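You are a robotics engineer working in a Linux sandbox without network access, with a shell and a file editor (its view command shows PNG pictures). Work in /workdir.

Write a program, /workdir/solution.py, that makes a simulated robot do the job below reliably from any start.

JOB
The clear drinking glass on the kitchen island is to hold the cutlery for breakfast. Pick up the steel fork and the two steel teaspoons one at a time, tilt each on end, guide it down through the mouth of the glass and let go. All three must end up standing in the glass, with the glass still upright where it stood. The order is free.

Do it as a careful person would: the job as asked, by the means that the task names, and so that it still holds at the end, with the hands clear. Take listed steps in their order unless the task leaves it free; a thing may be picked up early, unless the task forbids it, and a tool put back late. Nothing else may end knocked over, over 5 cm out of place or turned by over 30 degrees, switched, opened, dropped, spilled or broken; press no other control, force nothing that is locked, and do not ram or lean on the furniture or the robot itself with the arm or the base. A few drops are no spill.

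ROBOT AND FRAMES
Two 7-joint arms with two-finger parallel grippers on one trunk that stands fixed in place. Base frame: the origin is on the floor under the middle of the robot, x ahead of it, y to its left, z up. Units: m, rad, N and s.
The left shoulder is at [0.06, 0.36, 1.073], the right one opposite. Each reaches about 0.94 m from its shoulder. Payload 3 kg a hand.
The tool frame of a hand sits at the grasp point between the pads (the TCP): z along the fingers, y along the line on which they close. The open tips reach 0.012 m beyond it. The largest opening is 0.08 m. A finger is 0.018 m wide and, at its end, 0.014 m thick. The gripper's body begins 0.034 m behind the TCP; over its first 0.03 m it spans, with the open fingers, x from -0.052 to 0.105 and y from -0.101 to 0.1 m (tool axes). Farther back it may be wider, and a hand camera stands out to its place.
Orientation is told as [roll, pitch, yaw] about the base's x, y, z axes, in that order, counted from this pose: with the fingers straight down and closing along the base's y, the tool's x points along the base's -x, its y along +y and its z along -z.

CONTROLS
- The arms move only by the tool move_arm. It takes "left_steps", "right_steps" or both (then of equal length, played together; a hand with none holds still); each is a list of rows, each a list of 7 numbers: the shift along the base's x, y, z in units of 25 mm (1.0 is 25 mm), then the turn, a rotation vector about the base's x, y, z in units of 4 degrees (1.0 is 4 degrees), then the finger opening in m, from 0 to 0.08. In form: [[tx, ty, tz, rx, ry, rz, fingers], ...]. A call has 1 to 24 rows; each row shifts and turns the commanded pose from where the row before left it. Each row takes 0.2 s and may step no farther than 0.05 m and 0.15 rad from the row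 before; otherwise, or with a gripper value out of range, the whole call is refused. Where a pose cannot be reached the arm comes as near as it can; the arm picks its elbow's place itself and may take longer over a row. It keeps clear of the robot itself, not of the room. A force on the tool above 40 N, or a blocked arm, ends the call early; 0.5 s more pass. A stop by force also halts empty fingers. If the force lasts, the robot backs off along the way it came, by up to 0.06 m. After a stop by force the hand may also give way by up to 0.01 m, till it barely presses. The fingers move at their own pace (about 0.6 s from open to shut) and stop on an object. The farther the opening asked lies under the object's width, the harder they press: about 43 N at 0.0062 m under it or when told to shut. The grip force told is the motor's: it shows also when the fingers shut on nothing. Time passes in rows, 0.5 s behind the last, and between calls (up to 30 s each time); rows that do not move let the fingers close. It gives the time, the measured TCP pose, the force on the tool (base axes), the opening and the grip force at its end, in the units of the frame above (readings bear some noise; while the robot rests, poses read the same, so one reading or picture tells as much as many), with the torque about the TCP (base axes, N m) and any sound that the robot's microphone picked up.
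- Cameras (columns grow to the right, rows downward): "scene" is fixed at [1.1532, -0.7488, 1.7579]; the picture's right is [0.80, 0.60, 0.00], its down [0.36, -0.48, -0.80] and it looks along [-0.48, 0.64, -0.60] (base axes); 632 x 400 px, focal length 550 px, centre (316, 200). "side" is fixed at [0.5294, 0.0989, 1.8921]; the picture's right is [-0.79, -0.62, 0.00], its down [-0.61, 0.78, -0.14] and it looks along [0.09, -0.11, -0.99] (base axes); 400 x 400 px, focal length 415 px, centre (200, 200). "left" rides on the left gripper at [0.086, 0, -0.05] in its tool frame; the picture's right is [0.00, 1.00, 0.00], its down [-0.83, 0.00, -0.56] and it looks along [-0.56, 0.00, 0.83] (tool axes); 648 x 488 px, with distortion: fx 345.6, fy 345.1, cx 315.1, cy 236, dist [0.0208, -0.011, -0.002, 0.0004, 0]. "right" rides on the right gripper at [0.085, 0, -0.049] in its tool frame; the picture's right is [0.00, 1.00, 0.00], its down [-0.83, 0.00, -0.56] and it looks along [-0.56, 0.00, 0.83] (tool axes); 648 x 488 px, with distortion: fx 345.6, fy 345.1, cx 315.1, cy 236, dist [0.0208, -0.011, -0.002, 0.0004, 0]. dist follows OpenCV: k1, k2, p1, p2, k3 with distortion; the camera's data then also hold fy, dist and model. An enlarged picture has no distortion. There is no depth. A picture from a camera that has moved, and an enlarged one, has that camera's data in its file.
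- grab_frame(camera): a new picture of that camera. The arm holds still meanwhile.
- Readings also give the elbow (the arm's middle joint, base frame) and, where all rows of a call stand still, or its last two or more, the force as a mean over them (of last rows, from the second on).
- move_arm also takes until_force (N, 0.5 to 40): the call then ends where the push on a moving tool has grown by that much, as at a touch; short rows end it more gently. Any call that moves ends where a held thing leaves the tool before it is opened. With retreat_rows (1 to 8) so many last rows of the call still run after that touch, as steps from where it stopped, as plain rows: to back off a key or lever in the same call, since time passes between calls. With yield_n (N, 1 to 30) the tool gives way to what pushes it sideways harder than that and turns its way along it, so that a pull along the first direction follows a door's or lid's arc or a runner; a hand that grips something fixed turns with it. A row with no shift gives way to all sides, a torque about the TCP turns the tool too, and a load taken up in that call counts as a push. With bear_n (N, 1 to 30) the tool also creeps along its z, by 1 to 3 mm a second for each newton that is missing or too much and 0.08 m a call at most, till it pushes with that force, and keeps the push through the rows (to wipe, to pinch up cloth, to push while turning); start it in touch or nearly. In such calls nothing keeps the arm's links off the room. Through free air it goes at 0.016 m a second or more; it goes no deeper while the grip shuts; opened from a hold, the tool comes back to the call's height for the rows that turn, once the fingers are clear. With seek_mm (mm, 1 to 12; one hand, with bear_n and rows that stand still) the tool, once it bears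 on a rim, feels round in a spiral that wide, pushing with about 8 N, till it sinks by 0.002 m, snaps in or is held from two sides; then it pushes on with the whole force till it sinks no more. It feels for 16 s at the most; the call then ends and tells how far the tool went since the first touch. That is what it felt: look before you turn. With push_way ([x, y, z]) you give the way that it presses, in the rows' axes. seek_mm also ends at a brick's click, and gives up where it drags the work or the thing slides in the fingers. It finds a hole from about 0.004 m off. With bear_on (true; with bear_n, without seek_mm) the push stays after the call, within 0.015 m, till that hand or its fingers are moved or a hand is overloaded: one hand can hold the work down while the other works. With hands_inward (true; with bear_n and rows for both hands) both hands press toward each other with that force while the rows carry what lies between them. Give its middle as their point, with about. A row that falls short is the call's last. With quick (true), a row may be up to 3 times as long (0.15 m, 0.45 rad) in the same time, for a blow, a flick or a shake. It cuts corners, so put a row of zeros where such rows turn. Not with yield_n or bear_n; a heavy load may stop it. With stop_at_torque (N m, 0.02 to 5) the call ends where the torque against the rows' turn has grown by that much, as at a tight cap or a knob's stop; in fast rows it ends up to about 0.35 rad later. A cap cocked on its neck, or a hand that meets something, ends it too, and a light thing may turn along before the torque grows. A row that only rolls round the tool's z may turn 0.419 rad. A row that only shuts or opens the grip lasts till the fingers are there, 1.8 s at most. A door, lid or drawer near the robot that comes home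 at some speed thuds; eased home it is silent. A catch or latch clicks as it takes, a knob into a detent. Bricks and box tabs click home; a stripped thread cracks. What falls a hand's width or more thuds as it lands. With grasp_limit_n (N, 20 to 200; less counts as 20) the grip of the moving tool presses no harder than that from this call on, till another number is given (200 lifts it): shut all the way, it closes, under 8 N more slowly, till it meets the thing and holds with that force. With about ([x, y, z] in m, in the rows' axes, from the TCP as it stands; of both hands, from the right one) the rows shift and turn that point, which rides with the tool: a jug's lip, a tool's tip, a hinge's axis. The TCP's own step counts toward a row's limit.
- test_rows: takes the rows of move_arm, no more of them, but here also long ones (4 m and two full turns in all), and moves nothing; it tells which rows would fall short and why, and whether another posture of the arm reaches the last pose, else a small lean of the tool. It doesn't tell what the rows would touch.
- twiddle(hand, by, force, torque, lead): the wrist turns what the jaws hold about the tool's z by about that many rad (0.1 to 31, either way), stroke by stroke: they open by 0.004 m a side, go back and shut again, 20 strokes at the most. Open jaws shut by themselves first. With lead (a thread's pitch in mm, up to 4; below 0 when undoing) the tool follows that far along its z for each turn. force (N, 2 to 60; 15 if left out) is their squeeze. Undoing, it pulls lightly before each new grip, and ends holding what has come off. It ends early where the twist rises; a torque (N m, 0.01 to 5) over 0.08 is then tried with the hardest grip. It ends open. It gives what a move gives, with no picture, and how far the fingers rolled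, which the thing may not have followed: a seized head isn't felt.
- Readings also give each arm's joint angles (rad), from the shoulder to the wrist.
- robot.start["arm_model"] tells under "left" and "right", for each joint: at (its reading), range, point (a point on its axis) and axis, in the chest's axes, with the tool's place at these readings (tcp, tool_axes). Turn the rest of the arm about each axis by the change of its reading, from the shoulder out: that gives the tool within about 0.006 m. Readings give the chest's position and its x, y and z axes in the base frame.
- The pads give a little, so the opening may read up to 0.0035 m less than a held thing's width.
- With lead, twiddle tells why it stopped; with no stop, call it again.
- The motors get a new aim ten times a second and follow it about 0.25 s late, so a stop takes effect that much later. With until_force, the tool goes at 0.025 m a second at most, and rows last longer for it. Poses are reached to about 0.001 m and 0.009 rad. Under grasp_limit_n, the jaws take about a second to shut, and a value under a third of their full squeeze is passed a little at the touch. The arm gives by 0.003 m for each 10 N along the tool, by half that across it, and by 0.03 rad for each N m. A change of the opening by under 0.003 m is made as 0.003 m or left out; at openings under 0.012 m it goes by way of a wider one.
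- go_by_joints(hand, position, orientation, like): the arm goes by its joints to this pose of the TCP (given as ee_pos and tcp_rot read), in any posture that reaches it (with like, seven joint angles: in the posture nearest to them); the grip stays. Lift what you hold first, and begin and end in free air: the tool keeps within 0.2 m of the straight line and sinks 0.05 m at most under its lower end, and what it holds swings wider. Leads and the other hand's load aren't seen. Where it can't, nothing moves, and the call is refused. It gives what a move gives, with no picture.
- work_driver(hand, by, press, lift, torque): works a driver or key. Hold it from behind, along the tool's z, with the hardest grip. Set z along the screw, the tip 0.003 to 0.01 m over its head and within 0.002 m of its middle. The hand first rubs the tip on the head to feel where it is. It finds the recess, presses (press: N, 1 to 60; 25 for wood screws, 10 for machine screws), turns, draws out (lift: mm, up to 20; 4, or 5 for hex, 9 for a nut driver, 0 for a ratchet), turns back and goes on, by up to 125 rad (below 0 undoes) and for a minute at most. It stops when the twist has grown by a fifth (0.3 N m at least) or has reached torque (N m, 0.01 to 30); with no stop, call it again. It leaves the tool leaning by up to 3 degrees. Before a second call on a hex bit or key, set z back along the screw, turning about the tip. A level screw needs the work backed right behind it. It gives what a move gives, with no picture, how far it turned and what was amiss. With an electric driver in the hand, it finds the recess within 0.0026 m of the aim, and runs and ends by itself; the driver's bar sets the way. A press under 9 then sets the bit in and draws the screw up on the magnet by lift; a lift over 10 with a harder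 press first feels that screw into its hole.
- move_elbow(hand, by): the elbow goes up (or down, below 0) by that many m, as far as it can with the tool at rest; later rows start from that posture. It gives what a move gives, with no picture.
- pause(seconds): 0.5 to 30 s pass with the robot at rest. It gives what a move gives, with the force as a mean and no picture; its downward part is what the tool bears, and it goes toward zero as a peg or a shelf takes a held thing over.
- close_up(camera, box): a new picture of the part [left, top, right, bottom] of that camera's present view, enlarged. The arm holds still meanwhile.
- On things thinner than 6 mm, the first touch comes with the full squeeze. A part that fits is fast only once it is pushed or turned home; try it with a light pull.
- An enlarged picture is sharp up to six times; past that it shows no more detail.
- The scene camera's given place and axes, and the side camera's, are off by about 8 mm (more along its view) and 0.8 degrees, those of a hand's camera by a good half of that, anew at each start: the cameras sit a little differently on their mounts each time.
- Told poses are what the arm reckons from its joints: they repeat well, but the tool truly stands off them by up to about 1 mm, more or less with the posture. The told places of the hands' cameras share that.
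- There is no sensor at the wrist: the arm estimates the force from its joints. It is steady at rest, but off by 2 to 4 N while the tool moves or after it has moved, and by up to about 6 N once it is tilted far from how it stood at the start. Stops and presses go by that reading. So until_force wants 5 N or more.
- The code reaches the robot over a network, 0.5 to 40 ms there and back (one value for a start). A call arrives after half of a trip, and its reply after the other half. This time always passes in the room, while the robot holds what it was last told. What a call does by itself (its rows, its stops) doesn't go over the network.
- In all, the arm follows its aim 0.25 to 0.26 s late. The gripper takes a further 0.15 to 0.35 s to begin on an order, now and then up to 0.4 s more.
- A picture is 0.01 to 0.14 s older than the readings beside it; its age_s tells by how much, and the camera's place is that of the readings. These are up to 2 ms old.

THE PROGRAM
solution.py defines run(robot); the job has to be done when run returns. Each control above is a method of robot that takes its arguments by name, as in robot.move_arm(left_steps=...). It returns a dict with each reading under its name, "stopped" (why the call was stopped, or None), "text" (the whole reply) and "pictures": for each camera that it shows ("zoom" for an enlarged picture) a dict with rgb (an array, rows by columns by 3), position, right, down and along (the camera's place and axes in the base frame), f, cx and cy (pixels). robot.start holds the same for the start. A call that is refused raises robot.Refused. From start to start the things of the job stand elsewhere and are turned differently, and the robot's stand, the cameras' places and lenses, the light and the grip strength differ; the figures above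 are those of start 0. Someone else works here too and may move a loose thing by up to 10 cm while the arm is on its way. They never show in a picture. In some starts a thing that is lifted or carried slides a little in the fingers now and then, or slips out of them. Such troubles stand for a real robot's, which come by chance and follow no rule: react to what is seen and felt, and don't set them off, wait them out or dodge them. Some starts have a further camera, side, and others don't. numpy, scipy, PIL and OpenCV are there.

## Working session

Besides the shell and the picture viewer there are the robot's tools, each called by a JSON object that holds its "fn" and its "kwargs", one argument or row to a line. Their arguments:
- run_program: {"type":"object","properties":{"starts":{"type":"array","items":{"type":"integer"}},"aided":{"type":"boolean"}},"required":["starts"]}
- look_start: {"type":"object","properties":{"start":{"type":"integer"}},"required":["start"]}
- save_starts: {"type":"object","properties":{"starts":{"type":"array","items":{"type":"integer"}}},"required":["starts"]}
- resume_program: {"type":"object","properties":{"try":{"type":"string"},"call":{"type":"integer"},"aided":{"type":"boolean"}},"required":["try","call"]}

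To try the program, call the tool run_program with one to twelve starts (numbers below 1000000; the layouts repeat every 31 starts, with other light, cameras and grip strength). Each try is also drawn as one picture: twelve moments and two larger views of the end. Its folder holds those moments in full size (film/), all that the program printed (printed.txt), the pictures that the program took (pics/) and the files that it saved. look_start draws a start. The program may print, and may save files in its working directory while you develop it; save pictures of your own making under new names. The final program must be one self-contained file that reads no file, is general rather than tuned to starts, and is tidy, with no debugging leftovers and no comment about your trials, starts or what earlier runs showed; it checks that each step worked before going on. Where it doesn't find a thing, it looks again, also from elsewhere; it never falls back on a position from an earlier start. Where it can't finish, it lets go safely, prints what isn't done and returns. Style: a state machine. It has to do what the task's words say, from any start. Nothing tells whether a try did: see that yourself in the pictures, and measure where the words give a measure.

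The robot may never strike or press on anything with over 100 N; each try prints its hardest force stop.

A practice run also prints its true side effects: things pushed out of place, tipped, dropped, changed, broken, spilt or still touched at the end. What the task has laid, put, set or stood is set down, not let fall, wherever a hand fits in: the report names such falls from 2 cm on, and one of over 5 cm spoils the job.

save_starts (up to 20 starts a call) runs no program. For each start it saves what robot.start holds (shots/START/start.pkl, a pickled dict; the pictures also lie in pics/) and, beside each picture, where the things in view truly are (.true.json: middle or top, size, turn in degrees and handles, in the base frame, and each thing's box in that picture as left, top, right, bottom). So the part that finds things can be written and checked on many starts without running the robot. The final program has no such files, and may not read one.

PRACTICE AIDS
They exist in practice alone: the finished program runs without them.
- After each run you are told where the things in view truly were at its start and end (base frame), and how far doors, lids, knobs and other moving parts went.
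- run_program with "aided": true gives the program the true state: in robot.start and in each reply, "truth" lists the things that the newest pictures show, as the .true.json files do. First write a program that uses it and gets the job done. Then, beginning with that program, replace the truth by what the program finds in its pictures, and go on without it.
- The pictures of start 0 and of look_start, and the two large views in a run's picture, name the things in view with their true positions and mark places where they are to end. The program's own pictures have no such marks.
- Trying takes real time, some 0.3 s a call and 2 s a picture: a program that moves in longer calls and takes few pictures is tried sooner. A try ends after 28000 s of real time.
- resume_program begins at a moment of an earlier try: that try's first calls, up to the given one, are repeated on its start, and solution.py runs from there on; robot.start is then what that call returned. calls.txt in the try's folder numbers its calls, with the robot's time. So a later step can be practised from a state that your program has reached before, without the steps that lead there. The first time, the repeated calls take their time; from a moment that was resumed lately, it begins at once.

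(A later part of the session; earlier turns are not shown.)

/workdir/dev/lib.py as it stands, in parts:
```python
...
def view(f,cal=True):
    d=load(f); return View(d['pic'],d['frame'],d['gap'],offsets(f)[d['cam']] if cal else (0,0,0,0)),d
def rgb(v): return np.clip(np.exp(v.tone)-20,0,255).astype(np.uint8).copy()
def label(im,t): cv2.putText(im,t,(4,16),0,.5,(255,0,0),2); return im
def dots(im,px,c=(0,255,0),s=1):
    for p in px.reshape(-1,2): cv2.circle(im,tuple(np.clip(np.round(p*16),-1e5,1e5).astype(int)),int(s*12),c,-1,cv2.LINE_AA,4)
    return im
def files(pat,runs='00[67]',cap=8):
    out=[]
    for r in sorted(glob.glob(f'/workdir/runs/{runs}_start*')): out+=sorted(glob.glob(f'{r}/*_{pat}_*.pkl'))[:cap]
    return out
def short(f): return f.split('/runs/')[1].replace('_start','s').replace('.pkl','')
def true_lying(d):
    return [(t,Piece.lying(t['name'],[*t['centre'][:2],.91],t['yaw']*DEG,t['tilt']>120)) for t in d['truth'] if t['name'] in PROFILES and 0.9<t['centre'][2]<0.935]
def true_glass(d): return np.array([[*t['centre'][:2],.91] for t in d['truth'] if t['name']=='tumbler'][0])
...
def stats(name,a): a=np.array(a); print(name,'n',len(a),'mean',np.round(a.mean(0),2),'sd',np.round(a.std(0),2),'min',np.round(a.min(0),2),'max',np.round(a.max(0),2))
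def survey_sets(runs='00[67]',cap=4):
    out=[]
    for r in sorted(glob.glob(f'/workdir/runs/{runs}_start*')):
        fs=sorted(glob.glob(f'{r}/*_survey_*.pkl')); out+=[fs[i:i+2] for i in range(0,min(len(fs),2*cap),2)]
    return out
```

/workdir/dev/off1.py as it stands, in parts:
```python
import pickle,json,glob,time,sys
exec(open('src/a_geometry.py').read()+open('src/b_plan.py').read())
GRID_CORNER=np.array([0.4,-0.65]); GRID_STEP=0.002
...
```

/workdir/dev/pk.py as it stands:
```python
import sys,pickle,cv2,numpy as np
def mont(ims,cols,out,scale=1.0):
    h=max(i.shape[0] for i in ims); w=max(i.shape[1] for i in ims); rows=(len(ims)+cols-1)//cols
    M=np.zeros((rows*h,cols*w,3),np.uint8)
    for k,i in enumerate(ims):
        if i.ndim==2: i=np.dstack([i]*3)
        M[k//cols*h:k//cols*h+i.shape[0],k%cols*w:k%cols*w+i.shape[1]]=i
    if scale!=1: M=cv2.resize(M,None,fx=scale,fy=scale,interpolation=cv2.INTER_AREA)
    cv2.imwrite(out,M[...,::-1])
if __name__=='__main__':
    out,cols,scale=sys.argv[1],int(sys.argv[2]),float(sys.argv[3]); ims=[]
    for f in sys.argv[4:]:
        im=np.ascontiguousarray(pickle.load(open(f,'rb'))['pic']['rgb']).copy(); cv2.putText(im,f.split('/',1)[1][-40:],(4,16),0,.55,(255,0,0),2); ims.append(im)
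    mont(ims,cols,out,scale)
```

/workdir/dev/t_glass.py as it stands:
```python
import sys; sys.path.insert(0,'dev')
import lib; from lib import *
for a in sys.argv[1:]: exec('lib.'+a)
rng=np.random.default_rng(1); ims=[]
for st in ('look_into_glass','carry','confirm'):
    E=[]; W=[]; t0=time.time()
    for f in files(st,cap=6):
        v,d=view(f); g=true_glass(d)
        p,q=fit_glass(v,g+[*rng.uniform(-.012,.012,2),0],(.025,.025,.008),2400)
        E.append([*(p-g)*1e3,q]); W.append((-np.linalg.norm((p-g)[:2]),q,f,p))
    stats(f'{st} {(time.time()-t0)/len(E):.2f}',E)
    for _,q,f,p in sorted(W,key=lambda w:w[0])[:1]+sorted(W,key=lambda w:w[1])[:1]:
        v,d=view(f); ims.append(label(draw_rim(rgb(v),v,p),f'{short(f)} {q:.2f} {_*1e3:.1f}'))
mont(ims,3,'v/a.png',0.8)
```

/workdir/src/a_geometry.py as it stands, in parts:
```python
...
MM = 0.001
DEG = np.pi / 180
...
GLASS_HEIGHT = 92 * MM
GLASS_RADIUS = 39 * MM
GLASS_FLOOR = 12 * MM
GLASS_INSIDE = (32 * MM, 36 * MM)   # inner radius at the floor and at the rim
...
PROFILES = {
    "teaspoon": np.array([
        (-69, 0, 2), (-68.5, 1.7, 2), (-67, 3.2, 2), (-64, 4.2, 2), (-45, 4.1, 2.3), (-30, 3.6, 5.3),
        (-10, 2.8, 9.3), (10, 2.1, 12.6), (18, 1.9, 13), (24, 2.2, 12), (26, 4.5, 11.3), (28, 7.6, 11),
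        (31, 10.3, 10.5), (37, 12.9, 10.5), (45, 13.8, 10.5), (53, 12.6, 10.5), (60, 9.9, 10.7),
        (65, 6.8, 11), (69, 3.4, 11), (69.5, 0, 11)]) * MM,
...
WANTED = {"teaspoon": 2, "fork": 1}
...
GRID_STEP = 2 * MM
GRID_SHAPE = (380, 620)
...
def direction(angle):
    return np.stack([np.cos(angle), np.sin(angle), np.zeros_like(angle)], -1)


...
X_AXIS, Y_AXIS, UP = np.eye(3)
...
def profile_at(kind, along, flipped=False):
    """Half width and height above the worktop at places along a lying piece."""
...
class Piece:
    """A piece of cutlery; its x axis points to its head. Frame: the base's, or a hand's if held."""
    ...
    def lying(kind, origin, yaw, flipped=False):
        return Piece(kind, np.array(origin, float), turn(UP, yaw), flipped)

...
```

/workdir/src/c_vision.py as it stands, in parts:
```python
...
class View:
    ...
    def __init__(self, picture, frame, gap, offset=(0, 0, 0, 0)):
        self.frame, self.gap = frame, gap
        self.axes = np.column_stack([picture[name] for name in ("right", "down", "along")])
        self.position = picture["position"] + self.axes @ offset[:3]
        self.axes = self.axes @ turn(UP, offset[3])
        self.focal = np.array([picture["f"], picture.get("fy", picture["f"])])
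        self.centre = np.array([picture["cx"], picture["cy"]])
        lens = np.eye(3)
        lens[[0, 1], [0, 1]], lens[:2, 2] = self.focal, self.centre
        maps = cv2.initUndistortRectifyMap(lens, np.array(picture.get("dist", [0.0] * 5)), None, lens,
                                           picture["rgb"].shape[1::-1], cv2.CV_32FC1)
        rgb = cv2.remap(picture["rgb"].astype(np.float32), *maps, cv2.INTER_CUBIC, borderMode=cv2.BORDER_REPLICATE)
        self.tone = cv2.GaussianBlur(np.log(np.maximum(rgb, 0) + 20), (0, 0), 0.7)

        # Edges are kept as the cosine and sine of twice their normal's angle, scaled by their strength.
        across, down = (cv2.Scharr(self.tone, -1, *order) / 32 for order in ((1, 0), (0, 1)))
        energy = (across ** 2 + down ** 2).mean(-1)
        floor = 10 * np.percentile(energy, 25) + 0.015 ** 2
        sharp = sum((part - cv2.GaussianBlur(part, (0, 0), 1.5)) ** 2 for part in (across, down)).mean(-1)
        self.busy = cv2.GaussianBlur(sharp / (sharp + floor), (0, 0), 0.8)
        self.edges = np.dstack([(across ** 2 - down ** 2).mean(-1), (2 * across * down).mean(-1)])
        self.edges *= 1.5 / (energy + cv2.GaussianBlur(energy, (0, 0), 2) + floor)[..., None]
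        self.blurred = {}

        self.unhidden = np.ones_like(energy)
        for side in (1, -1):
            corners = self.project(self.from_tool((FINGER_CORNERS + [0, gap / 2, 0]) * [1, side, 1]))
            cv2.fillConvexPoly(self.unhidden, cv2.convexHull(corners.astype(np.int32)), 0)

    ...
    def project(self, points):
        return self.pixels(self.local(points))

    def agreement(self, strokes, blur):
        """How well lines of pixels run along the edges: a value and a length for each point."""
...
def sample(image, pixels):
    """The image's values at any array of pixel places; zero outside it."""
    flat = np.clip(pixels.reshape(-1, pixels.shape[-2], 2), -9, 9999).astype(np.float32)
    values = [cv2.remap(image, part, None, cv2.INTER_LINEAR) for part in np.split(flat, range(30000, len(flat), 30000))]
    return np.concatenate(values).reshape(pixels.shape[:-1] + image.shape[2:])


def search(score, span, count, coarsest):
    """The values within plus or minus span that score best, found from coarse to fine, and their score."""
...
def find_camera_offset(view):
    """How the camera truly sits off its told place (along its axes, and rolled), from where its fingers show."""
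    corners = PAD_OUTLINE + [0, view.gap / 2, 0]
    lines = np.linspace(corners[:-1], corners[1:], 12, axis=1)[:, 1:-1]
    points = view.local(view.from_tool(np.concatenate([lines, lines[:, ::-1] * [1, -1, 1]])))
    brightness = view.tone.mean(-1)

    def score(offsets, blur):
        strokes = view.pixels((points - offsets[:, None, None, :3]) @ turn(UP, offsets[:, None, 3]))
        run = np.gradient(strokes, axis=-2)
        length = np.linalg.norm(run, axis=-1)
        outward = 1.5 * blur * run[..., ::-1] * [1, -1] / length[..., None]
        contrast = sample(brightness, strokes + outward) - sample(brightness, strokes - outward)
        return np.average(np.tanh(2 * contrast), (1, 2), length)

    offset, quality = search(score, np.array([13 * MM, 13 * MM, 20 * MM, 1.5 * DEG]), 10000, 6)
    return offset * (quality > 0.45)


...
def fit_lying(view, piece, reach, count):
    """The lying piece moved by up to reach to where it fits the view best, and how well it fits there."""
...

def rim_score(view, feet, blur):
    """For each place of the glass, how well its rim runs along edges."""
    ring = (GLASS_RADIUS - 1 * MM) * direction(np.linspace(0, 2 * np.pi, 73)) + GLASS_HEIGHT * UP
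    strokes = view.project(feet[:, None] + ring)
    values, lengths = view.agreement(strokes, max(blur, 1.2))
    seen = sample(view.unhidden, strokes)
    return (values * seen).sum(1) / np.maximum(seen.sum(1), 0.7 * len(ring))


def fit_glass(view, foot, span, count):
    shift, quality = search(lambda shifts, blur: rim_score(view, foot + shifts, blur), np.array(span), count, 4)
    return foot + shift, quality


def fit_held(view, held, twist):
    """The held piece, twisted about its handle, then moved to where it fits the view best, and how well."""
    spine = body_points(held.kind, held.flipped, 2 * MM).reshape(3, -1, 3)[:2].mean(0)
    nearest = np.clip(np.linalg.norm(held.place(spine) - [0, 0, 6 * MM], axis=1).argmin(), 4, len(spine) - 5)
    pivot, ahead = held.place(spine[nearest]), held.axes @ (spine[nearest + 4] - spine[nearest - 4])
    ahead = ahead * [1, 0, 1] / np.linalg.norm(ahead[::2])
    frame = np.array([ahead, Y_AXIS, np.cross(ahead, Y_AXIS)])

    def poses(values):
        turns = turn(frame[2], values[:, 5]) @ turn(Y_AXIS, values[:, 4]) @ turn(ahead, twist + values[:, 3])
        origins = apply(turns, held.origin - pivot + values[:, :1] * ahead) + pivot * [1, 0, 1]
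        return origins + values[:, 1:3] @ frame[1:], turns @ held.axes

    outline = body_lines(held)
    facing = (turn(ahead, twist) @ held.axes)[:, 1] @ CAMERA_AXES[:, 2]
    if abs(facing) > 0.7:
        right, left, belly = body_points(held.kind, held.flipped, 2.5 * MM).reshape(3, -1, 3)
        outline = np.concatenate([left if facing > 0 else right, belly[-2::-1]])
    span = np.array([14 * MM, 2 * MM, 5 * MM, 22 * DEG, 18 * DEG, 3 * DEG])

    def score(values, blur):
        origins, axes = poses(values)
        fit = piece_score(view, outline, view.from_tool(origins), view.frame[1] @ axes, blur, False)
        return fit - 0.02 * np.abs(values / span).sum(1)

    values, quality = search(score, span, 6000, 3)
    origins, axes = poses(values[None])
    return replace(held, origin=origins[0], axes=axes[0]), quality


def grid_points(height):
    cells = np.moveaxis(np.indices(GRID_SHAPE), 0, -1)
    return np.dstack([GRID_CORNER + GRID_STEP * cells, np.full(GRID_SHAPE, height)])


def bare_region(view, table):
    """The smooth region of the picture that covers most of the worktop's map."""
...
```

View /workdir/v/a.png

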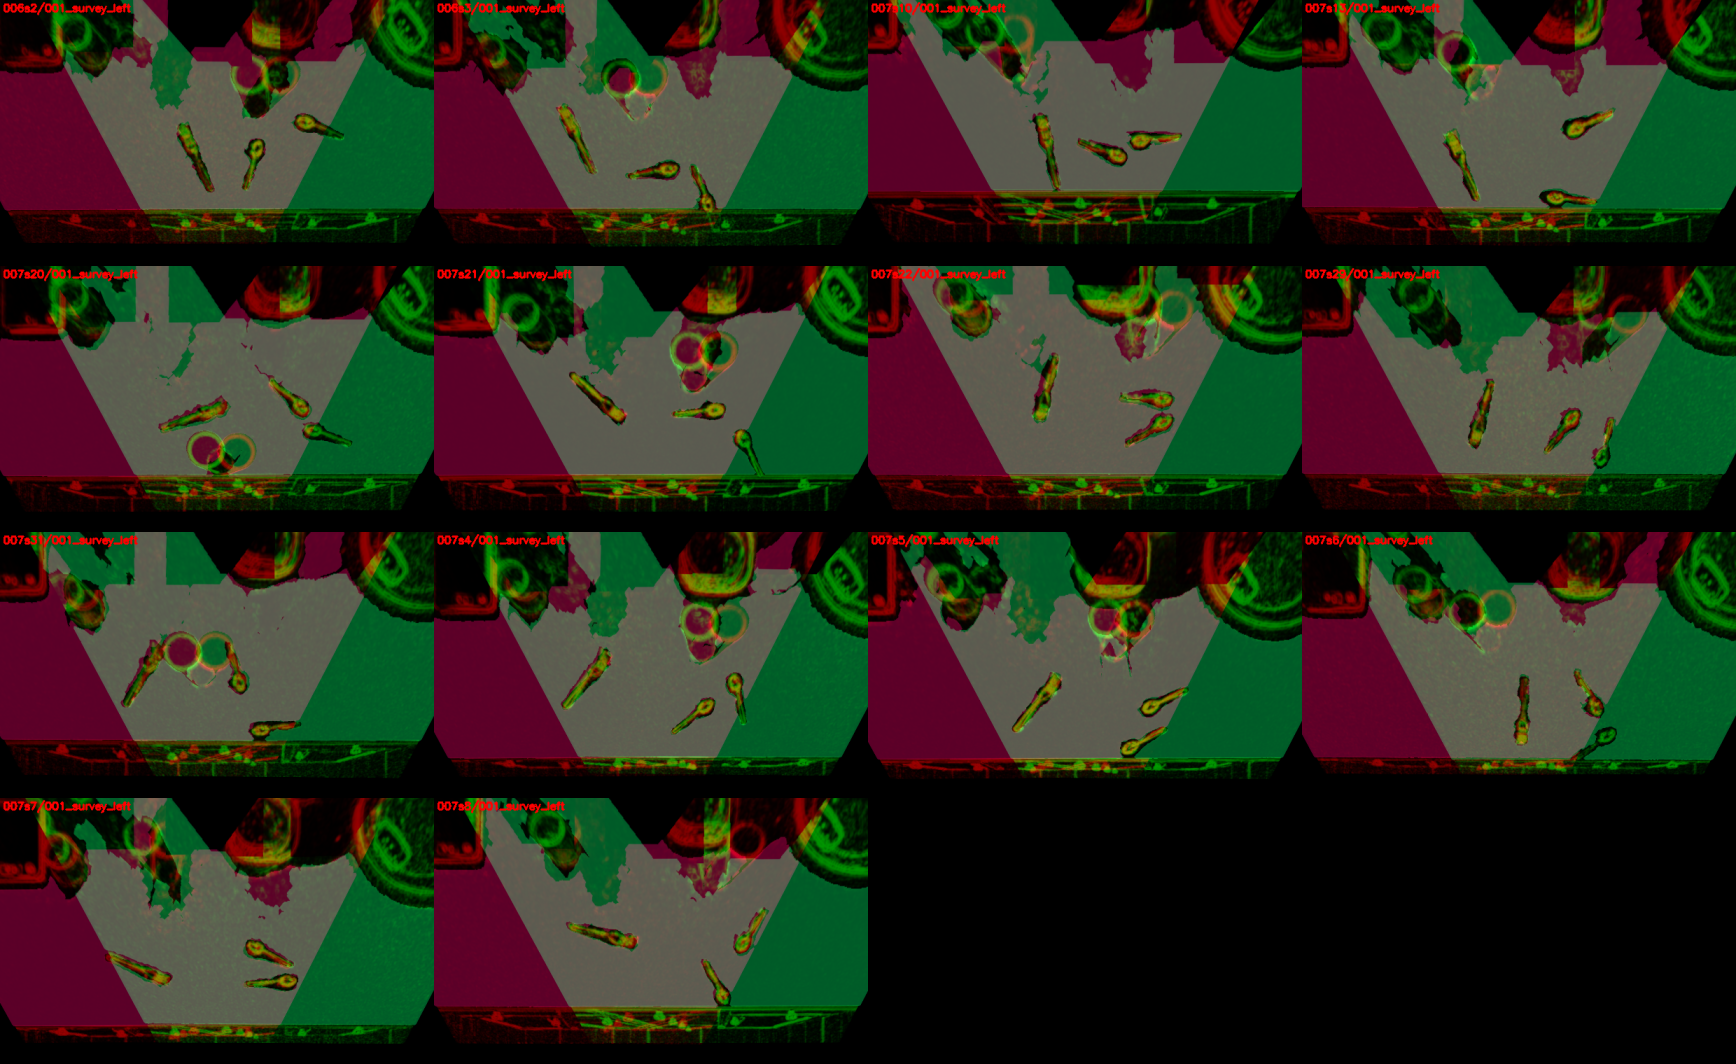

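```bash
cd /workdir; cat >> src/c_vision.py <<'E'


def disc(radius):
    cells = 2 * int(radius / GRID_STEP) + 1
    return cv2.getStructuringElement(cv2.MORPH_ELLIPSE, (cells, cells))


def peaks(scores, spacing, count):
    """The cells of the highest local maxima of a map, best first."""
    cells = np.argwhere((scores == ndimage.maximum_filter(scores, spacing)) & (scores > 0))
    return [tuple(cell) for cell in cells[np.argsort(-scores[tuple(cells.T)])[:count]]]


def piece_template(kind, yaw):
    """A filter for the worktop's map that answers to a piece's shape with bare worktop around it."""
    x, y = (np.indices((111, 111)) - 55) * GRID_STEP
    along, across = x * np.cos(yaw) + y * np.sin(yaw), y * np.cos(yaw) - x * np.sin(yaw)
    inside = (np.abs(across) < profile_at(kind, along)[0] + 1.5 * MM) & (np.abs(along) < PROFILES[kind][-1, 0])
    distance = ndimage.distance_transform_edt(~inside) * GRID_STEP
    around = (distance > 4 * MM) & (distance < 12 * MM)
    return (inside / inside.sum() - around / around.sum()).astype(np.float32)


def mean_over_views(views, images, points):
    """The mean of what the views show at points in the room, and how many of them see each point."""
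    pixels = [view.project(points) for view in views]
    seen = [sample(view.unhidden, at) for view, at in zip(views, pixels)]
    total = sum(sample(image, at) * weight for image, at, weight in zip(images, pixels, seen))
    return total / np.maximum(sum(seen), 1), sum(seen)


def piece_candidates(views, table, on_top):
    """Rough places of what looks like lying cutlery."""
    points = grid_points(table)
    busy, _ = mean_over_views(views, [view.busy for view in views], points + 7 * MM * UP)
    yaws = np.arange(0, 360, 6) * DEG
    for kind, count in WANTED.items():
        best, best_yaw = np.zeros(GRID_SHAPE, np.float32), np.zeros(GRID_SHAPE)
        for yaw in yaws:
            scores = cv2.filter2D(busy.astype(np.float32), -1, piece_template(kind, yaw)) * on_top
            best_yaw[scores > best] = yaw
            best = np.maximum(best, scores)
        for cell in peaks(best, 15, count + 5):
            if best[cell] > 0.1:
                yield Piece.lying(kind, points[cell], best_yaw[cell]), best[cell]
E
cat > dev/t_surv.py <<'E'
from lib import *
T={'fork':[],'teaspoon':[]}; Fa={'fork':[],'teaspoon':[]}; t0=time.time(); n=0
for fs in survey_sets(cap=3):
    vd=[view(f) for f in fs]; vs=[v for v,d in vd]; d=vd[0][1]; G=grid_points(.91); n+=1
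    bare=mean_over_views(vs,[bare_region(v,.91) for v in vs],G)[0]>.05
    top=cv2.morphologyEx(bare.astype(np.uint8),cv2.MORPH_CLOSE,disc(.03))
    C=list(piece_candidates(vs,.91,cv2.dilate(top,disc(.02))))
    tl=true_lying(d); hit=set()
    for c,s in C:
        v=max(vs,key=lambda v:sample(v.unhidden,v.project(c.points())).mean()**3/np.linalg.norm(c.origin-v.position))
        R=[fit_lying(v,Piece.lying(c.kind,c.origin,c.yaw+t),.012,1200) for t in (0,np.pi)]
        k=int(R[1][1]>R[0][1]); p,q=R[k]
        m=[i for i,(t,tp) in enumerate(tl) if tp.kind==p.kind and np.linalg.norm(tp.points()-p.points(),axis=1).max()<.015]
        near=[tp.kind for t,tp in tl if np.linalg.norm(tp.origin-p.origin)<.07]
        if m: hit.add(m[0]); T[p.kind].append([s,q,R[1-k][1],k,np.linalg.norm((tl[m[0]][1].points()-p.points())[:,:2],axis=1).max()*1e3])
        else: Fa[p.kind].append([round(float(s),2),round(float(q),2),short(fs[0])[:12],near])
    if len(hit)<len(tl): print('missed',short(fs[0]),[tl[i][0] for i in range(len(tl)) if i not in hit])
print((time.time()-t0)/n)
for k in T: stats(k,T[k]); print(sorted(Fa[k],key=lambda r:-r[1])[:6]); print([r for r in sorted(Fa[k],key=lambda r:-r[1]) if not r[3]][:4])
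E
cd dev; python t_surv.py
```

```text
2.3952745483035134
fork n 42 mean [0.4  0.85 0.53 0.   4.53] sd [0.05 0.12 0.07 0.   2.31] min [0.32 0.67 0.39 0.   0.92] max [0.5  1.12 0.64 0.   9.41]
[[0.34, 1.03, '007s29/006_s', []], [0.35, 1.01, '007s31/018_s', []], [0.34, 1.0, '007s10/003_s', []], [0.37, 1.0, '007s31/011_s', []], [0.35, 0.96, '007s21/001_s', []], [0.37, 0.96, '007s31/001_s', []]]
[[0.34, 1.03, '007s29/006_s', []], [0.35, 1.01, '007s31/018_s', []], [0.34, 1.0, '007s10/003_s', []], [0.37, 1.0, '007s31/011_s', []]]
teaspoon n 65 mean [0.48 0.88 0.53 0.   3.59] sd [0.07 0.13 0.06 0.   1.31] min [0.37 0.62 0.39 0.   1.  ] max [0.66 1.13 0.65 0.   6.05]
[[0.35, 0.99, '007s13/006_s', []], [0.31, 0.94, '007s31/018_s', []], [0.31, 0.88, '007s31/001_s', []], [0.33, 0.87, '007s31/011_s', []], [0.36, 0.86, '007s29/013_s', []], [0.39, 0.86, '007s4/001_su', ['fork']]]
[[0.35, 0.99, '007s13/006_s', []], [0.31, 0.94, '007s31/018_s', []], [0.31, 0.88, '007s31/001_s', []], [0.33, 0.87, '007s31/011_s', []]]
```

```bash
cd /workdir; python - <<'E'
s=open('src/c_vision.py').read()
i=s.index('def piece_template'); 
s=s[:i]+'''def mean_over_views(views, images, points):
    """The mean of what the views show at points in the room, and how many of them see each point."""
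    pixels = [view.project(points) for view in views]
    seen = [sample(view.unhidden, at) for view, at in zip(views, pixels)]
    total = sum(sample(image, at) * weight for image, at, weight in zip(images, pixels, seen))
    return total / np.maximum(sum(seen), 1), sum(seen)


def piece_filters(kind, yaw):
    """Filters for the worktop's map that average over a piece's shape and over two bands around it."""
    x, y = (np.indices((121, 121)) - 60) * GRID_STEP
    along, across = x * np.cos(yaw) + y * np.sin(yaw), y * np.cos(yaw) - x * np.sin(yaw)
    inside = (np.abs(across) < profile_at(kind, along)[0] + 1.5 * MM) & (np.abs(along) < PROFILES[kind][-1, 0])
    distance = ndimage.distance_transform_edt(~inside) * GRID_STEP
    masks = inside, np.abs(distance - 8 * MM) < 4 * MM, np.abs(distance - 19 * MM) < 4 * MM
    return [(mask / mask.sum()).astype(np.float32) for mask in masks]


def piece_candidates(views, table, bare, top):
    """Rough places of what looks like cutlery with bare worktop around it."""
    points = grid_points(table)
    busy, _ = mean_over_views(views, [view.busy for view in views], points + 7 * MM * UP)
    busy = (busy * cv2.erode(top, disc(6 * MM))).astype(np.float32)
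    taken = (top > bare).astype(np.float32)
    for kind, count in WANTED.items():
        best, best_yaw = np.zeros(GRID_SHAPE, np.float32), np.zeros(GRID_SHAPE)
        for yaw in np.arange(0, 360, 6) * DEG:
            inside, near, far = piece_filters(kind, yaw)
            scores = cv2.filter2D(busy, -1, inside - near) - 0.4 * cv2.filter2D(taken, -1, far)
            best_yaw[scores > best] = yaw
            best = np.maximum(best, scores)
        for cell in peaks(best, 15, count + 5):
            if best[cell] > 0.1:
                yield Piece.lying(kind, points[cell], best_yaw[cell]), best[cell]
'''
open('src/c_vision.py','w').write(s)
s=open('dev/t_surv.py').read()
s=s.replace("top=cv2.morphologyEx(bare.astype(np.uint8),cv2.MORPH_CLOSE,disc(.03))","bare=bare.astype(np.uint8); top=cv2.fillConvexPoly(np.zeros_like(bare),cv2.convexHull(cv2.findNonZero(bare)),1)")
s=s.replace("cv2.dilate(top,disc(.02))","bare,top").replace("short(fs[0])[:12],near]","short(fs[0])[:10],np.round(p.origin[:2],2).tolist(),near]")
s=s.replace("print([r for r in sorted(Fa[k],key=lambda r:-r[1]) if not r[3]][:4])","print([r for r in sorted(Fa[k],key=lambda r:-r[0]) if not r[4]][:5])")
open('dev/t_surv.py','w').write(s)
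E
cd dev; python t_surv.py
```

```text
3.668253251484462
fork n 42 mean [0.4  0.85 0.53 0.   4.78] sd [0.05 0.12 0.07 0.   2.46] min [0.32 0.67 0.39 0.   1.09] max [ 0.5   1.12  0.64  0.   11.36]
[[0.27, 0.97, '007s6/010_', [1.07, 0.44], []], [0.22, 0.96, '007s31/018', [1.1, 0.49], []], [0.27, 0.93, '007s10/009', [1.17, 0.54], []], [0.24, 0.93, '007s6/006_', [1.06, 0.44], []], [0.24, 0.92, '007s6/001_', [1.06, 0.44], []], [0.23, 0.91, '007s10/001', [1.16, 0.54], []]]
[[0.32, 0.28, '007s13/001', [0.82, 0.19], []], [0.32, 0.33, '007s13/013', [0.8, 0.19], []], [0.31, 0.31, '007s13/006', [0.82, 0.19], []], [0.3, 0.23, '007s21/001', [0.77, -0.24], []], [0.3, 0.23, '007s21/011', [0.66, -0.17], []]]
teaspoon n 65 mean [0.47 0.88 0.53 0.   3.63] sd [0.07 0.13 0.05 0.   1.44] min [0.36 0.62 0.39 0.   1.  ] max [0.66 1.13 0.65 0.   8.4 ]
[[0.34, 0.86, '007s4/001_', [0.73, 0.2], ['fork']], [0.35, 0.86, '007s4/016_', [0.73, 0.2], ['fork']], [0.26, 0.85, '007s31/001', [0.76, 0.21], ['fork']], [0.35, 0.85, '007s4/009_', [0.74, 0.2], ['fork']], [0.26, 0.82, '007s31/011', [0.76, 0.21], ['fork']], [0.32, 0.82, '007s4/016_', [0.75, 0.18], ['fork']]]
[[0.36, 0.34, '007s21/001', [0.76, -0.23], []], [0.36, 0.27, '007s21/011', [0.66, -0.17], []], [0.36, 0.45, '007s5/009_', [0.54, -0.09], []], [0.35, 0.33, '007s5/001_', [0.66, -0.14], []], [0.35, 0.42, '007s5/001_', [0.54, -0.09], []]]
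```

```bash
cd /workdir; python - <<'E'
s=open('src/c_vision.py').read()
i=s.index('def rim_score'); j=s.index('def fit_glass')
s=s[:i]+'''def rim_score(view, feet, blur):
    """For each place of the glass, how well its rim runs along a thin line, and how much of it shows."""
    ring = RIM_RADIUS * direction(np.linspace(0, 2 * np.pi, 49)) + GLASS_HEIGHT * UP
    strokes = view.project(feet[:, None] + ring)
    values, lengths = view.agreement(strokes, max(blur, 1.2))
    outward = (2 + blur) * np.gradient(strokes, axis=1)[..., ::-1] * [1, -1] / lengths[..., None]
    step = sample(view.brightness, strokes + outward) - sample(view.brightness, strokes - outward)
    seen = sample(view.unhidden, strokes)
    return ((values - SW*np.tanh(2 * np.abs(step))) * seen).sum(1) / np.maximum(seen.sum(1), 0.7 * len(ring)), seen.mean(1)


SW=1
'''+s[j:]
s=s.replace("rim_score(view, foot + shifts, blur), np.array","rim_score(view, foot + shifts, blur)[0], np.array")
s=s.replace("        # Edges are kept","        self.brightness = self.tone.mean(-1)\n\n        # Edges are kept").replace("0.7)\n\n        self.brightness","0.7)\n        self.brightness")
s=s.replace("    brightness = view.tone.mean(-1)\n","").replace("sample(brightness,","sample(view.brightness,")
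s+='''

def glass_candidates(views, table):
    """Rough places of what looks like the glass's rim."""
    feet = grid_points(table)[::2, ::2]
    scores, seen = np.array([rim_score(view, feet.reshape(-1, 3), 2.0) for view in views]).transpose(1, 0, 2)
    scores = ((scores * seen).sum(0) / np.maximum(seen.sum(0), 1.3)).reshape(feet.shape[:2])
    return [(feet[cell], scores[cell]) for cell in peaks(scores, 9, 4)]
'''
open('src/c_vision.py','w').write(s)
s=open('src/a_geometry.py').read()
s=s.replace("GLASS_FLOOR = 12","RIM_RADIUS = 38.4 * MM      # of the dark line that the rim shows as\nGLASS_FLOOR = 12")
open('src/a_geometry.py','w').write(s)
E
cat > dev/t_gs.py <<'E'
import lib; from lib import *
for a in sys.argv[1:]: exec('lib.'+a)
t0=time.time(); n=0
for fs in survey_sets(cap=3):
    vd=[view(f) for f in fs]; vs=[v for v,d in vd]; d=vd[0][1]; n+=1; g=true_glass(d)
    C=glass_candidates(vs,.91); out=[]
    for c,s in C[:2]:
        R=[fit_glass(v,c,(.01,.01,.004),600) for v in vs]
        out.append(f"{'T' if np.linalg.norm(c-g)<.015 else 'f'} {s:.2f} ({R[0][1]:.2f} {R[1][1]:.2f}) {np.round(c[:2],2)}")
    if n%3==1 or out[0][0]=='f': print(short(fs[0])[:10],len(d['standing']),np.round(g[:2],2),' | '.join(out))
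print((time.time()-t0)/n)
E
cd dev; python t_gs.py; cd ..; python dev/t_glass.py; python dev/t_glass.py SW=0
```

```text
006s2/001_ 0 [ 0.88 -0.12] T 0.39 (0.52 0.54) [ 0.87 -0.11] | f 0.09 (0.00 0.15) [ 1.09 -0.58]
006s3/001_ 0 [0.87 0.04] T 0.29 (0.59 0.54) [0.87 0.04] | f 0.05 (0.00 0.10) [ 1.09 -0.5 ]
007s10/001 0 [0.97 0.2 ] T 0.26 (0.49 0.36) [0.97 0.2 ] | f 0.09 (0.00 0.22) [1.03 0.29]
007s13/001 0 [0.93 0.11] T 0.34 (0.16 0.54) [0.93 0.11] | f 0.06 (0.00 0.13) [ 1.08 -0.55]
007s20/001 0 [ 0.62 -0.01] T 0.19 (0.51 0.53) [ 0.62 -0.01] | f 0.07 (0.14 0.00) [0.49 0.39]
007s21/001 0 [ 0.85 -0.13] T 0.40 (0.60 0.55) [ 0.85 -0.12] | f 0.14 (0.00 0.31) [0.94 0.27]
007s22/001 0 [ 0.95 -0.17] T 0.15 (0.49 0.35) [ 0.95 -0.17] | f 0.08 (0.00 0.17) [ 0.5  -0.38]
007s29/001 0 [ 0.94 -0.21] T 0.20 (0.45 0.24) [ 0.94 -0.22] | f 0.04 (0.00 0.08) [ 0.5 -0.4]
007s31/001 0 [0.77 0.04] T 0.42 (0.55 0.58) [0.77 0.04] | f 0.06 (0.14 0.00) [1.06 0.5 ]
007s4/001_ 0 [ 0.84 -0.15] T 0.31 (0.55 0.43) [ 0.84 -0.14] | f 0.06 (0.00 0.13) [ 1.07 -0.56]
007s5/001_ 0 [ 0.85 -0.09] T 0.21 (0.55 0.41) [ 0.85 -0.08] | f 0.09 (0.00 0.23) [0.93 0.29]
007s6/001_ 0 [0.87 0.09] T 0.31 (0.57 0.53) [0.87 0.08] | f 0.03 (0.00 0.07) [ 1.05 -0.56]
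007s7/001_ 0 [0.96 0.14] T 0.22 (0.35 0.40) [0.96 0.14] | f 0.15 (0.30 0.00) [0.92 0.4 ]
007s8/001_ 0 [ 0.95 -0.18] T 0.18 (0.46 0.27) [ 0.95 -0.18] | f 0.05 (0.00 0.15) [ 1.1  -0.53]
0.9405779043833414
look_into_glass 0.51 n 10 mean [-0.7  -0.03 -0.09  0.3 ] sd [3.56 1.01 2.38 0.12] min [-2.75 -1.49 -5.76  0.11] max [9.85 1.76 3.37 0.48]
carry 0.08 n 30 mean [-1.77 -0.55  0.34  0.24] sd [0.67 1.21 1.27 0.11] min [-3.04 -2.82 -2.76  0.04] max [0.36 1.61 3.21 0.42]
confirm 0.08 n 30 mean [-2.32 -0.78  0.49  0.24] sd [1.97 1.66 2.16 0.1 ] min [-9.35 -5.61 -3.57  0.03] max [-0.02  1.48  7.24  0.4 ]
look_into_glass 0.51 n 10 mean [-0.63 -0.08  0.24  0.68] sd [1.36 1.08 1.87 0.02] min [-3.09 -2.16 -2.47  0.61] max [1.78 1.45 3.19 0.7 ]
carry 0.08 n 30 mean [-0.33 -0.37 -0.4   0.64] sd [2.14 1.48 2.04 0.04] min [-4.26 -4.14 -4.75  0.53] max [4.99 2.34 3.03 0.7 ]
confirm 0.08 n 30 mean [-0.92 -0.27 -0.18  0.61] sd [1.92 1.52 1.8  0.04] min [-5.81 -3.71 -3.01  0.51] max [2.74 2.34 2.97 0.67]
```

```bash
cd /workdir; python - <<'E'
s=open('src/c_vision.py').read()
i=s.index('def rim_score'); j=s.index('def fit_held')
s=s[:i]+'''def rim_score(view, feet, blur):
    """For each place of the glass, how well its rim runs along a thin dark line, and how much of it shows."""
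    circle = direction(np.linspace(0, 2 * np.pi, 49))
    inner, rim, outer = (view.project(feet[:, None] + (RIM_RADIUS + off) * circle + GLASS_HEIGHT * UP)
                         for off in (-4.5 * MM, 0, 4.5 * MM))
    values, _ = view.agreement(rim, max(blur, BF))
    beside = np.minimum(sample(view.brightness, inner), sample(view.brightness, outer))
    values = values + SW*np.tanh(4 * (beside - sample(view.brightness, rim)))
    seen = sample(view.unhidden, rim)
    return (values * seen).sum(1) / np.maximum(seen.sum(1), 0.7 * len(circle)), seen.mean(1)


SW=.5;BF=2.0;ZP=.02
def fit_glass(view, foot, reach, count):
    """The glass's foot moved by up to reach to where its rim fits the view best, and how well it fits there."""
    def score(shifts, blur):
        return rim_score(view, foot + shifts, blur)[0] - ZP * (shifts[:, 2] / (4 * MM)) ** 2

    shift, quality = search(score, np.array([reach, reach, 6 * MM]), count, 4)
    return foot + shift*[1,1,ZZ], quality
ZZ=1

'''+s[j:]
s=s.replace('''    scores, seen = np.array([rim_score(view, feet.reshape(-1, 3), 2.0) for view in views]).transpose(1, 0, 2)
    scores = ((scores * seen).sum(0) / np.maximum(seen.sum(0), 1.3)).reshape(feet.shape[:2])
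''','''    scores, seen = np.array([rim_score(view, feet.reshape(-1, 3), 2.0) for view in views]).transpose(1, 0, 2)
    scores = ndimage.maximum_filter((scores * seen).reshape(-1, *feet.shape[:2]), (1, 3, 3))
    scores = ndimage.uniform_filter(scores.sum(0) / np.maximum(seen.sum(0), 1.3).reshape(feet.shape[:2]))
''')
open('src/c_vision.py','w').write(s)
E
sed -i 's/(.025,.025,.008)/.025/' dev/t_glass.py; sed -i 's/(.01,.01,.004)/.012/' dev/t_gs.py
for a in "SW=.5" "SW=0" "SW=1" "RIM_RADIUS=.038" "RIM_RADIUS=.0376" "ZP=.06"; do echo $a; python dev/t_glass.py $a | cut -c1-140; done; cd dev; python t_gs.py
```

```text
SW=.5
look_into_glass 0.48 n 10 mean [-1.01 -0.25  0.44  1.05] sd [0.65 0.96 1.04 0.07] min [-1.83 -1.6  -1.12  0.89] max [-0.08  1.41  2.15  1.12
carry 0.10 n 30 mean [-1.17 -0.55  0.32  0.97] sd [0.71 1.17 0.8  0.09] min [-2.59 -3.58 -1.05  0.75] max [0.34 1.32 2.12 1.1 ]
confirm 0.09 n 30 mean [-1.44 -0.45  0.29  0.96] sd [0.74 1.14 0.75 0.08] min [-3.07 -3.65 -1.13  0.78] max [-0.18  1.52  2.27  1.05]
SW=0
look_into_glass 0.49 n 10 mean [-0.86 -0.21  0.06  0.6 ] sd [0.76 0.98 0.79 0.02] min [-1.87 -1.64 -1.28  0.55] max [0.64 1.59 1.59 0.64]
carry 0.09 n 30 mean [-0.69 -0.47 -0.3   0.55] sd [0.97 1.13 0.6  0.04] min [-2.3  -3.62 -1.37  0.45] max [1.72 1.49 0.94 0.63]
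confirm 0.10 n 30 mean [-1.21 -0.43 -0.15  0.54] sd [0.87 1.2  0.5  0.04] min [-2.93 -3.7  -1.18  0.44] max [0.44 1.49 0.93 0.59]
SW=1
look_into_glass 0.48 n 10 mean [-1.05 -0.26  0.52  1.5 ] sd [0.69 0.96 1.13 0.12] min [-2.04 -1.63 -1.14  1.24] max [0.15 1.34 2.44 1.6 ]
carry 0.09 n 30 mean [-1.27 -0.61  0.45  1.39] sd [0.69 1.2  0.86 0.15] min [-2.66 -3.72 -1.09  1.04] max [-0.11  1.28  2.58  1.58]
confirm 0.10 n 30 mean [-1.56 -0.46  0.41  1.39] sd [0.69 1.13 0.86 0.11] min [-2.98 -3.66 -1.23  1.11] max [-0.51  1.5   2.4   1.52]
RIM_RADIUS=.038
look_into_glass 0.55 n 10 mean [-2.24 -0.31  1.79  1.05] sd [0.65 1.17 1.14 0.07] min [-3.15 -1.67  0.03  0.88] max [-1.12  1.42  3.71  1.12
carry 0.10 n 30 mean [-2.41 -0.68  1.66  0.97] sd [0.72 1.42 0.86 0.09] min [-3.72 -4.47  0.08  0.74] max [-1.18  1.57  3.61  1.1 ]
confirm 0.10 n 30 mean [-2.73 -0.55  1.66  0.96] sd [0.72 1.32 0.82 0.08] min [-4.27 -4.53  0.21  0.76] max [-1.51  1.48  3.68  1.05]
RIM_RADIUS=.0376
look_into_glass 0.52 n 10 mean [-3.51 -0.35  3.16  1.04] sd [0.73 1.43 1.25 0.07] min [-4.65 -2.16  0.98  0.86] max [-2.36  1.75  5.2   1.11
carry 0.10 n 30 mean [-3.67 -0.8   3.04  0.96] sd [0.82 1.78 0.97 0.1 ] min [-5.04 -5.29  1.22  0.72] max [-1.7   2.5   5.2   1.09]
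confirm 0.09 n 30 mean [-4.03 -0.68  3.01  0.94] sd [0.73 1.56 0.83 0.08] min [-5.66 -5.33  1.83  0.75] max [-2.89  1.68  4.93  1.04]
ZP=.06
look_into_glass 0.49 n 10 mean [-0.9  -0.25  0.3   1.05] sd [0.81 1.   0.73 0.07] min [-2.14 -1.6  -0.81  0.88] max [0.67 1.58 1.57 1.12]
carry 0.10 n 30 mean [-1.08 -0.59  0.23  0.97] sd [0.85 1.2  0.54 0.09] min [-2.64 -3.96 -0.79  0.75] max [1.07 1.28 1.41 1.1 ]
confirm 0.10 n 30 mean [-1.36 -0.48  0.2   0.96] sd [0.88 1.17 0.49 0.08] min [-3.26 -3.78 -0.52  0.77] max [0.5  1.5  1.33 1.05]
006s2/001_ 0 [ 0.88 -0.12] T 0.65 (0.86 1.00) [ 0.87 -0.11] | f 0.16 (0.15 0.27) [ 0.5  -0.01]
006s3/001_ 0 [0.87 0.04] T 0.66 (0.92 0.90) [0.86 0.03] | f 0.20 (0.01 0.34) [0.89 0.3 ]
007s10/001 0 [0.97 0.2 ] T 0.52 (0.76 0.60) [0.97 0.2 ] | f 0.21 (0.00 0.27) [1.02 0.29]
007s13/001 0 [0.93 0.11] T 0.57 (0.25 0.90) [0.93 0.11] | f 0.17 (0.20 0.27) [0.5  0.01]
007s20/001 0 [ 0.62 -0.01] T 0.80 (1.05 1.07) [ 0.62 -0.01] | f 0.16 (-0.00 0.24) [0.94 0.26]
007s21/001 0 [ 0.85 -0.13] T 0.73 (0.96 0.96) [ 0.85 -0.12] | f 0.25 (0.00 0.35) [0.94 0.26]
007s22/001 0 [ 0.95 -0.17] T 0.50 (0.81 0.73) [ 0.95 -0.17] | f 0.19 (0.26 0.27) [ 1.   -0.06]
007s29/001 0 [ 0.94 -0.21] T 0.48 (0.70 0.57) [ 0.94 -0.22] | f 0.16 (0.17 0.20) [ 1.15 -0.22]
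007s31/001 0 [0.77 0.04] T 0.80 (0.95 0.96) [0.77 0.04] | f 0.18 (0.24 0.12) [ 1.15 -0.17]
007s4/001_ 0 [ 0.84 -0.15] T 0.73 (0.86 0.92) [ 0.84 -0.14] | f 0.22 (0.04 0.25) [0.94 0.3 ]
007s5/001_ 0 [ 0.85 -0.09] T 0.64 (0.94 0.87) [ 0.85 -0.09] | f 0.23 (-0.00 0.33) [0.92 0.28]
007s6/001_ 0 [0.87 0.09] T 0.68 (0.92 0.87) [0.86 0.08] | f 0.13 (0.18 0.21) [ 1.12 -0.17]
007s7/001_ 0 [0.96 0.14] T 0.52 (0.58 0.74) [0.96 0.14] | f 0.22 (0.31 0.00) [0.92 0.4 ]
007s8/001_ 0 [ 0.95 -0.18] T 0.53 (0.74 0.69) [ 0.95 -0.18] | f 0.16 (0.13 0.32) [0.49 0.01]
1.4563945531845093
```

```bash
cd /workdir; sed -i 's/^RIM_RADIUS = 38.4/RIM_RADIUS = 38.6/' src/a_geometry.py; python - <<'E'
s=open('src/c_vision.py').read()
s=s.replace("max(blur, BF)","max(blur, 2.0)").replace("values + SW*np","values + 0.5 * np").replace("SW=.5;BF=2.0;ZP=.02\n","").replace("- ZP *","- 0.02 *").replace("shift*[1,1,ZZ]","shift").replace("ZZ=1\n","\n")
open('src/c_vision.py','w').write(s)
E
cat > dev/m1.py <<'E'
from lib import *
ims=[]
for f in files('confirm',cap=6)[:18]:
    v,d=view(f); g=true_glass(d); c=v.project(g+.09*UP).astype(int); im=rgb(v)
    for t in d['truth']:
        if t['name'] in PROFILES and t['centre'][2]>.95: dots(im,v.project(np.array(t['centre'])),(255,0,0),3)
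    x=int(np.clip(c[0]-150,0,348)); ims.append(label(im[60:460,x:x+300].copy(),short(f)[:16]))
mont(ims,6,'/workdir/v/a.png',1)
E
cd dev; python m1.py
```

```text
(no output)
```

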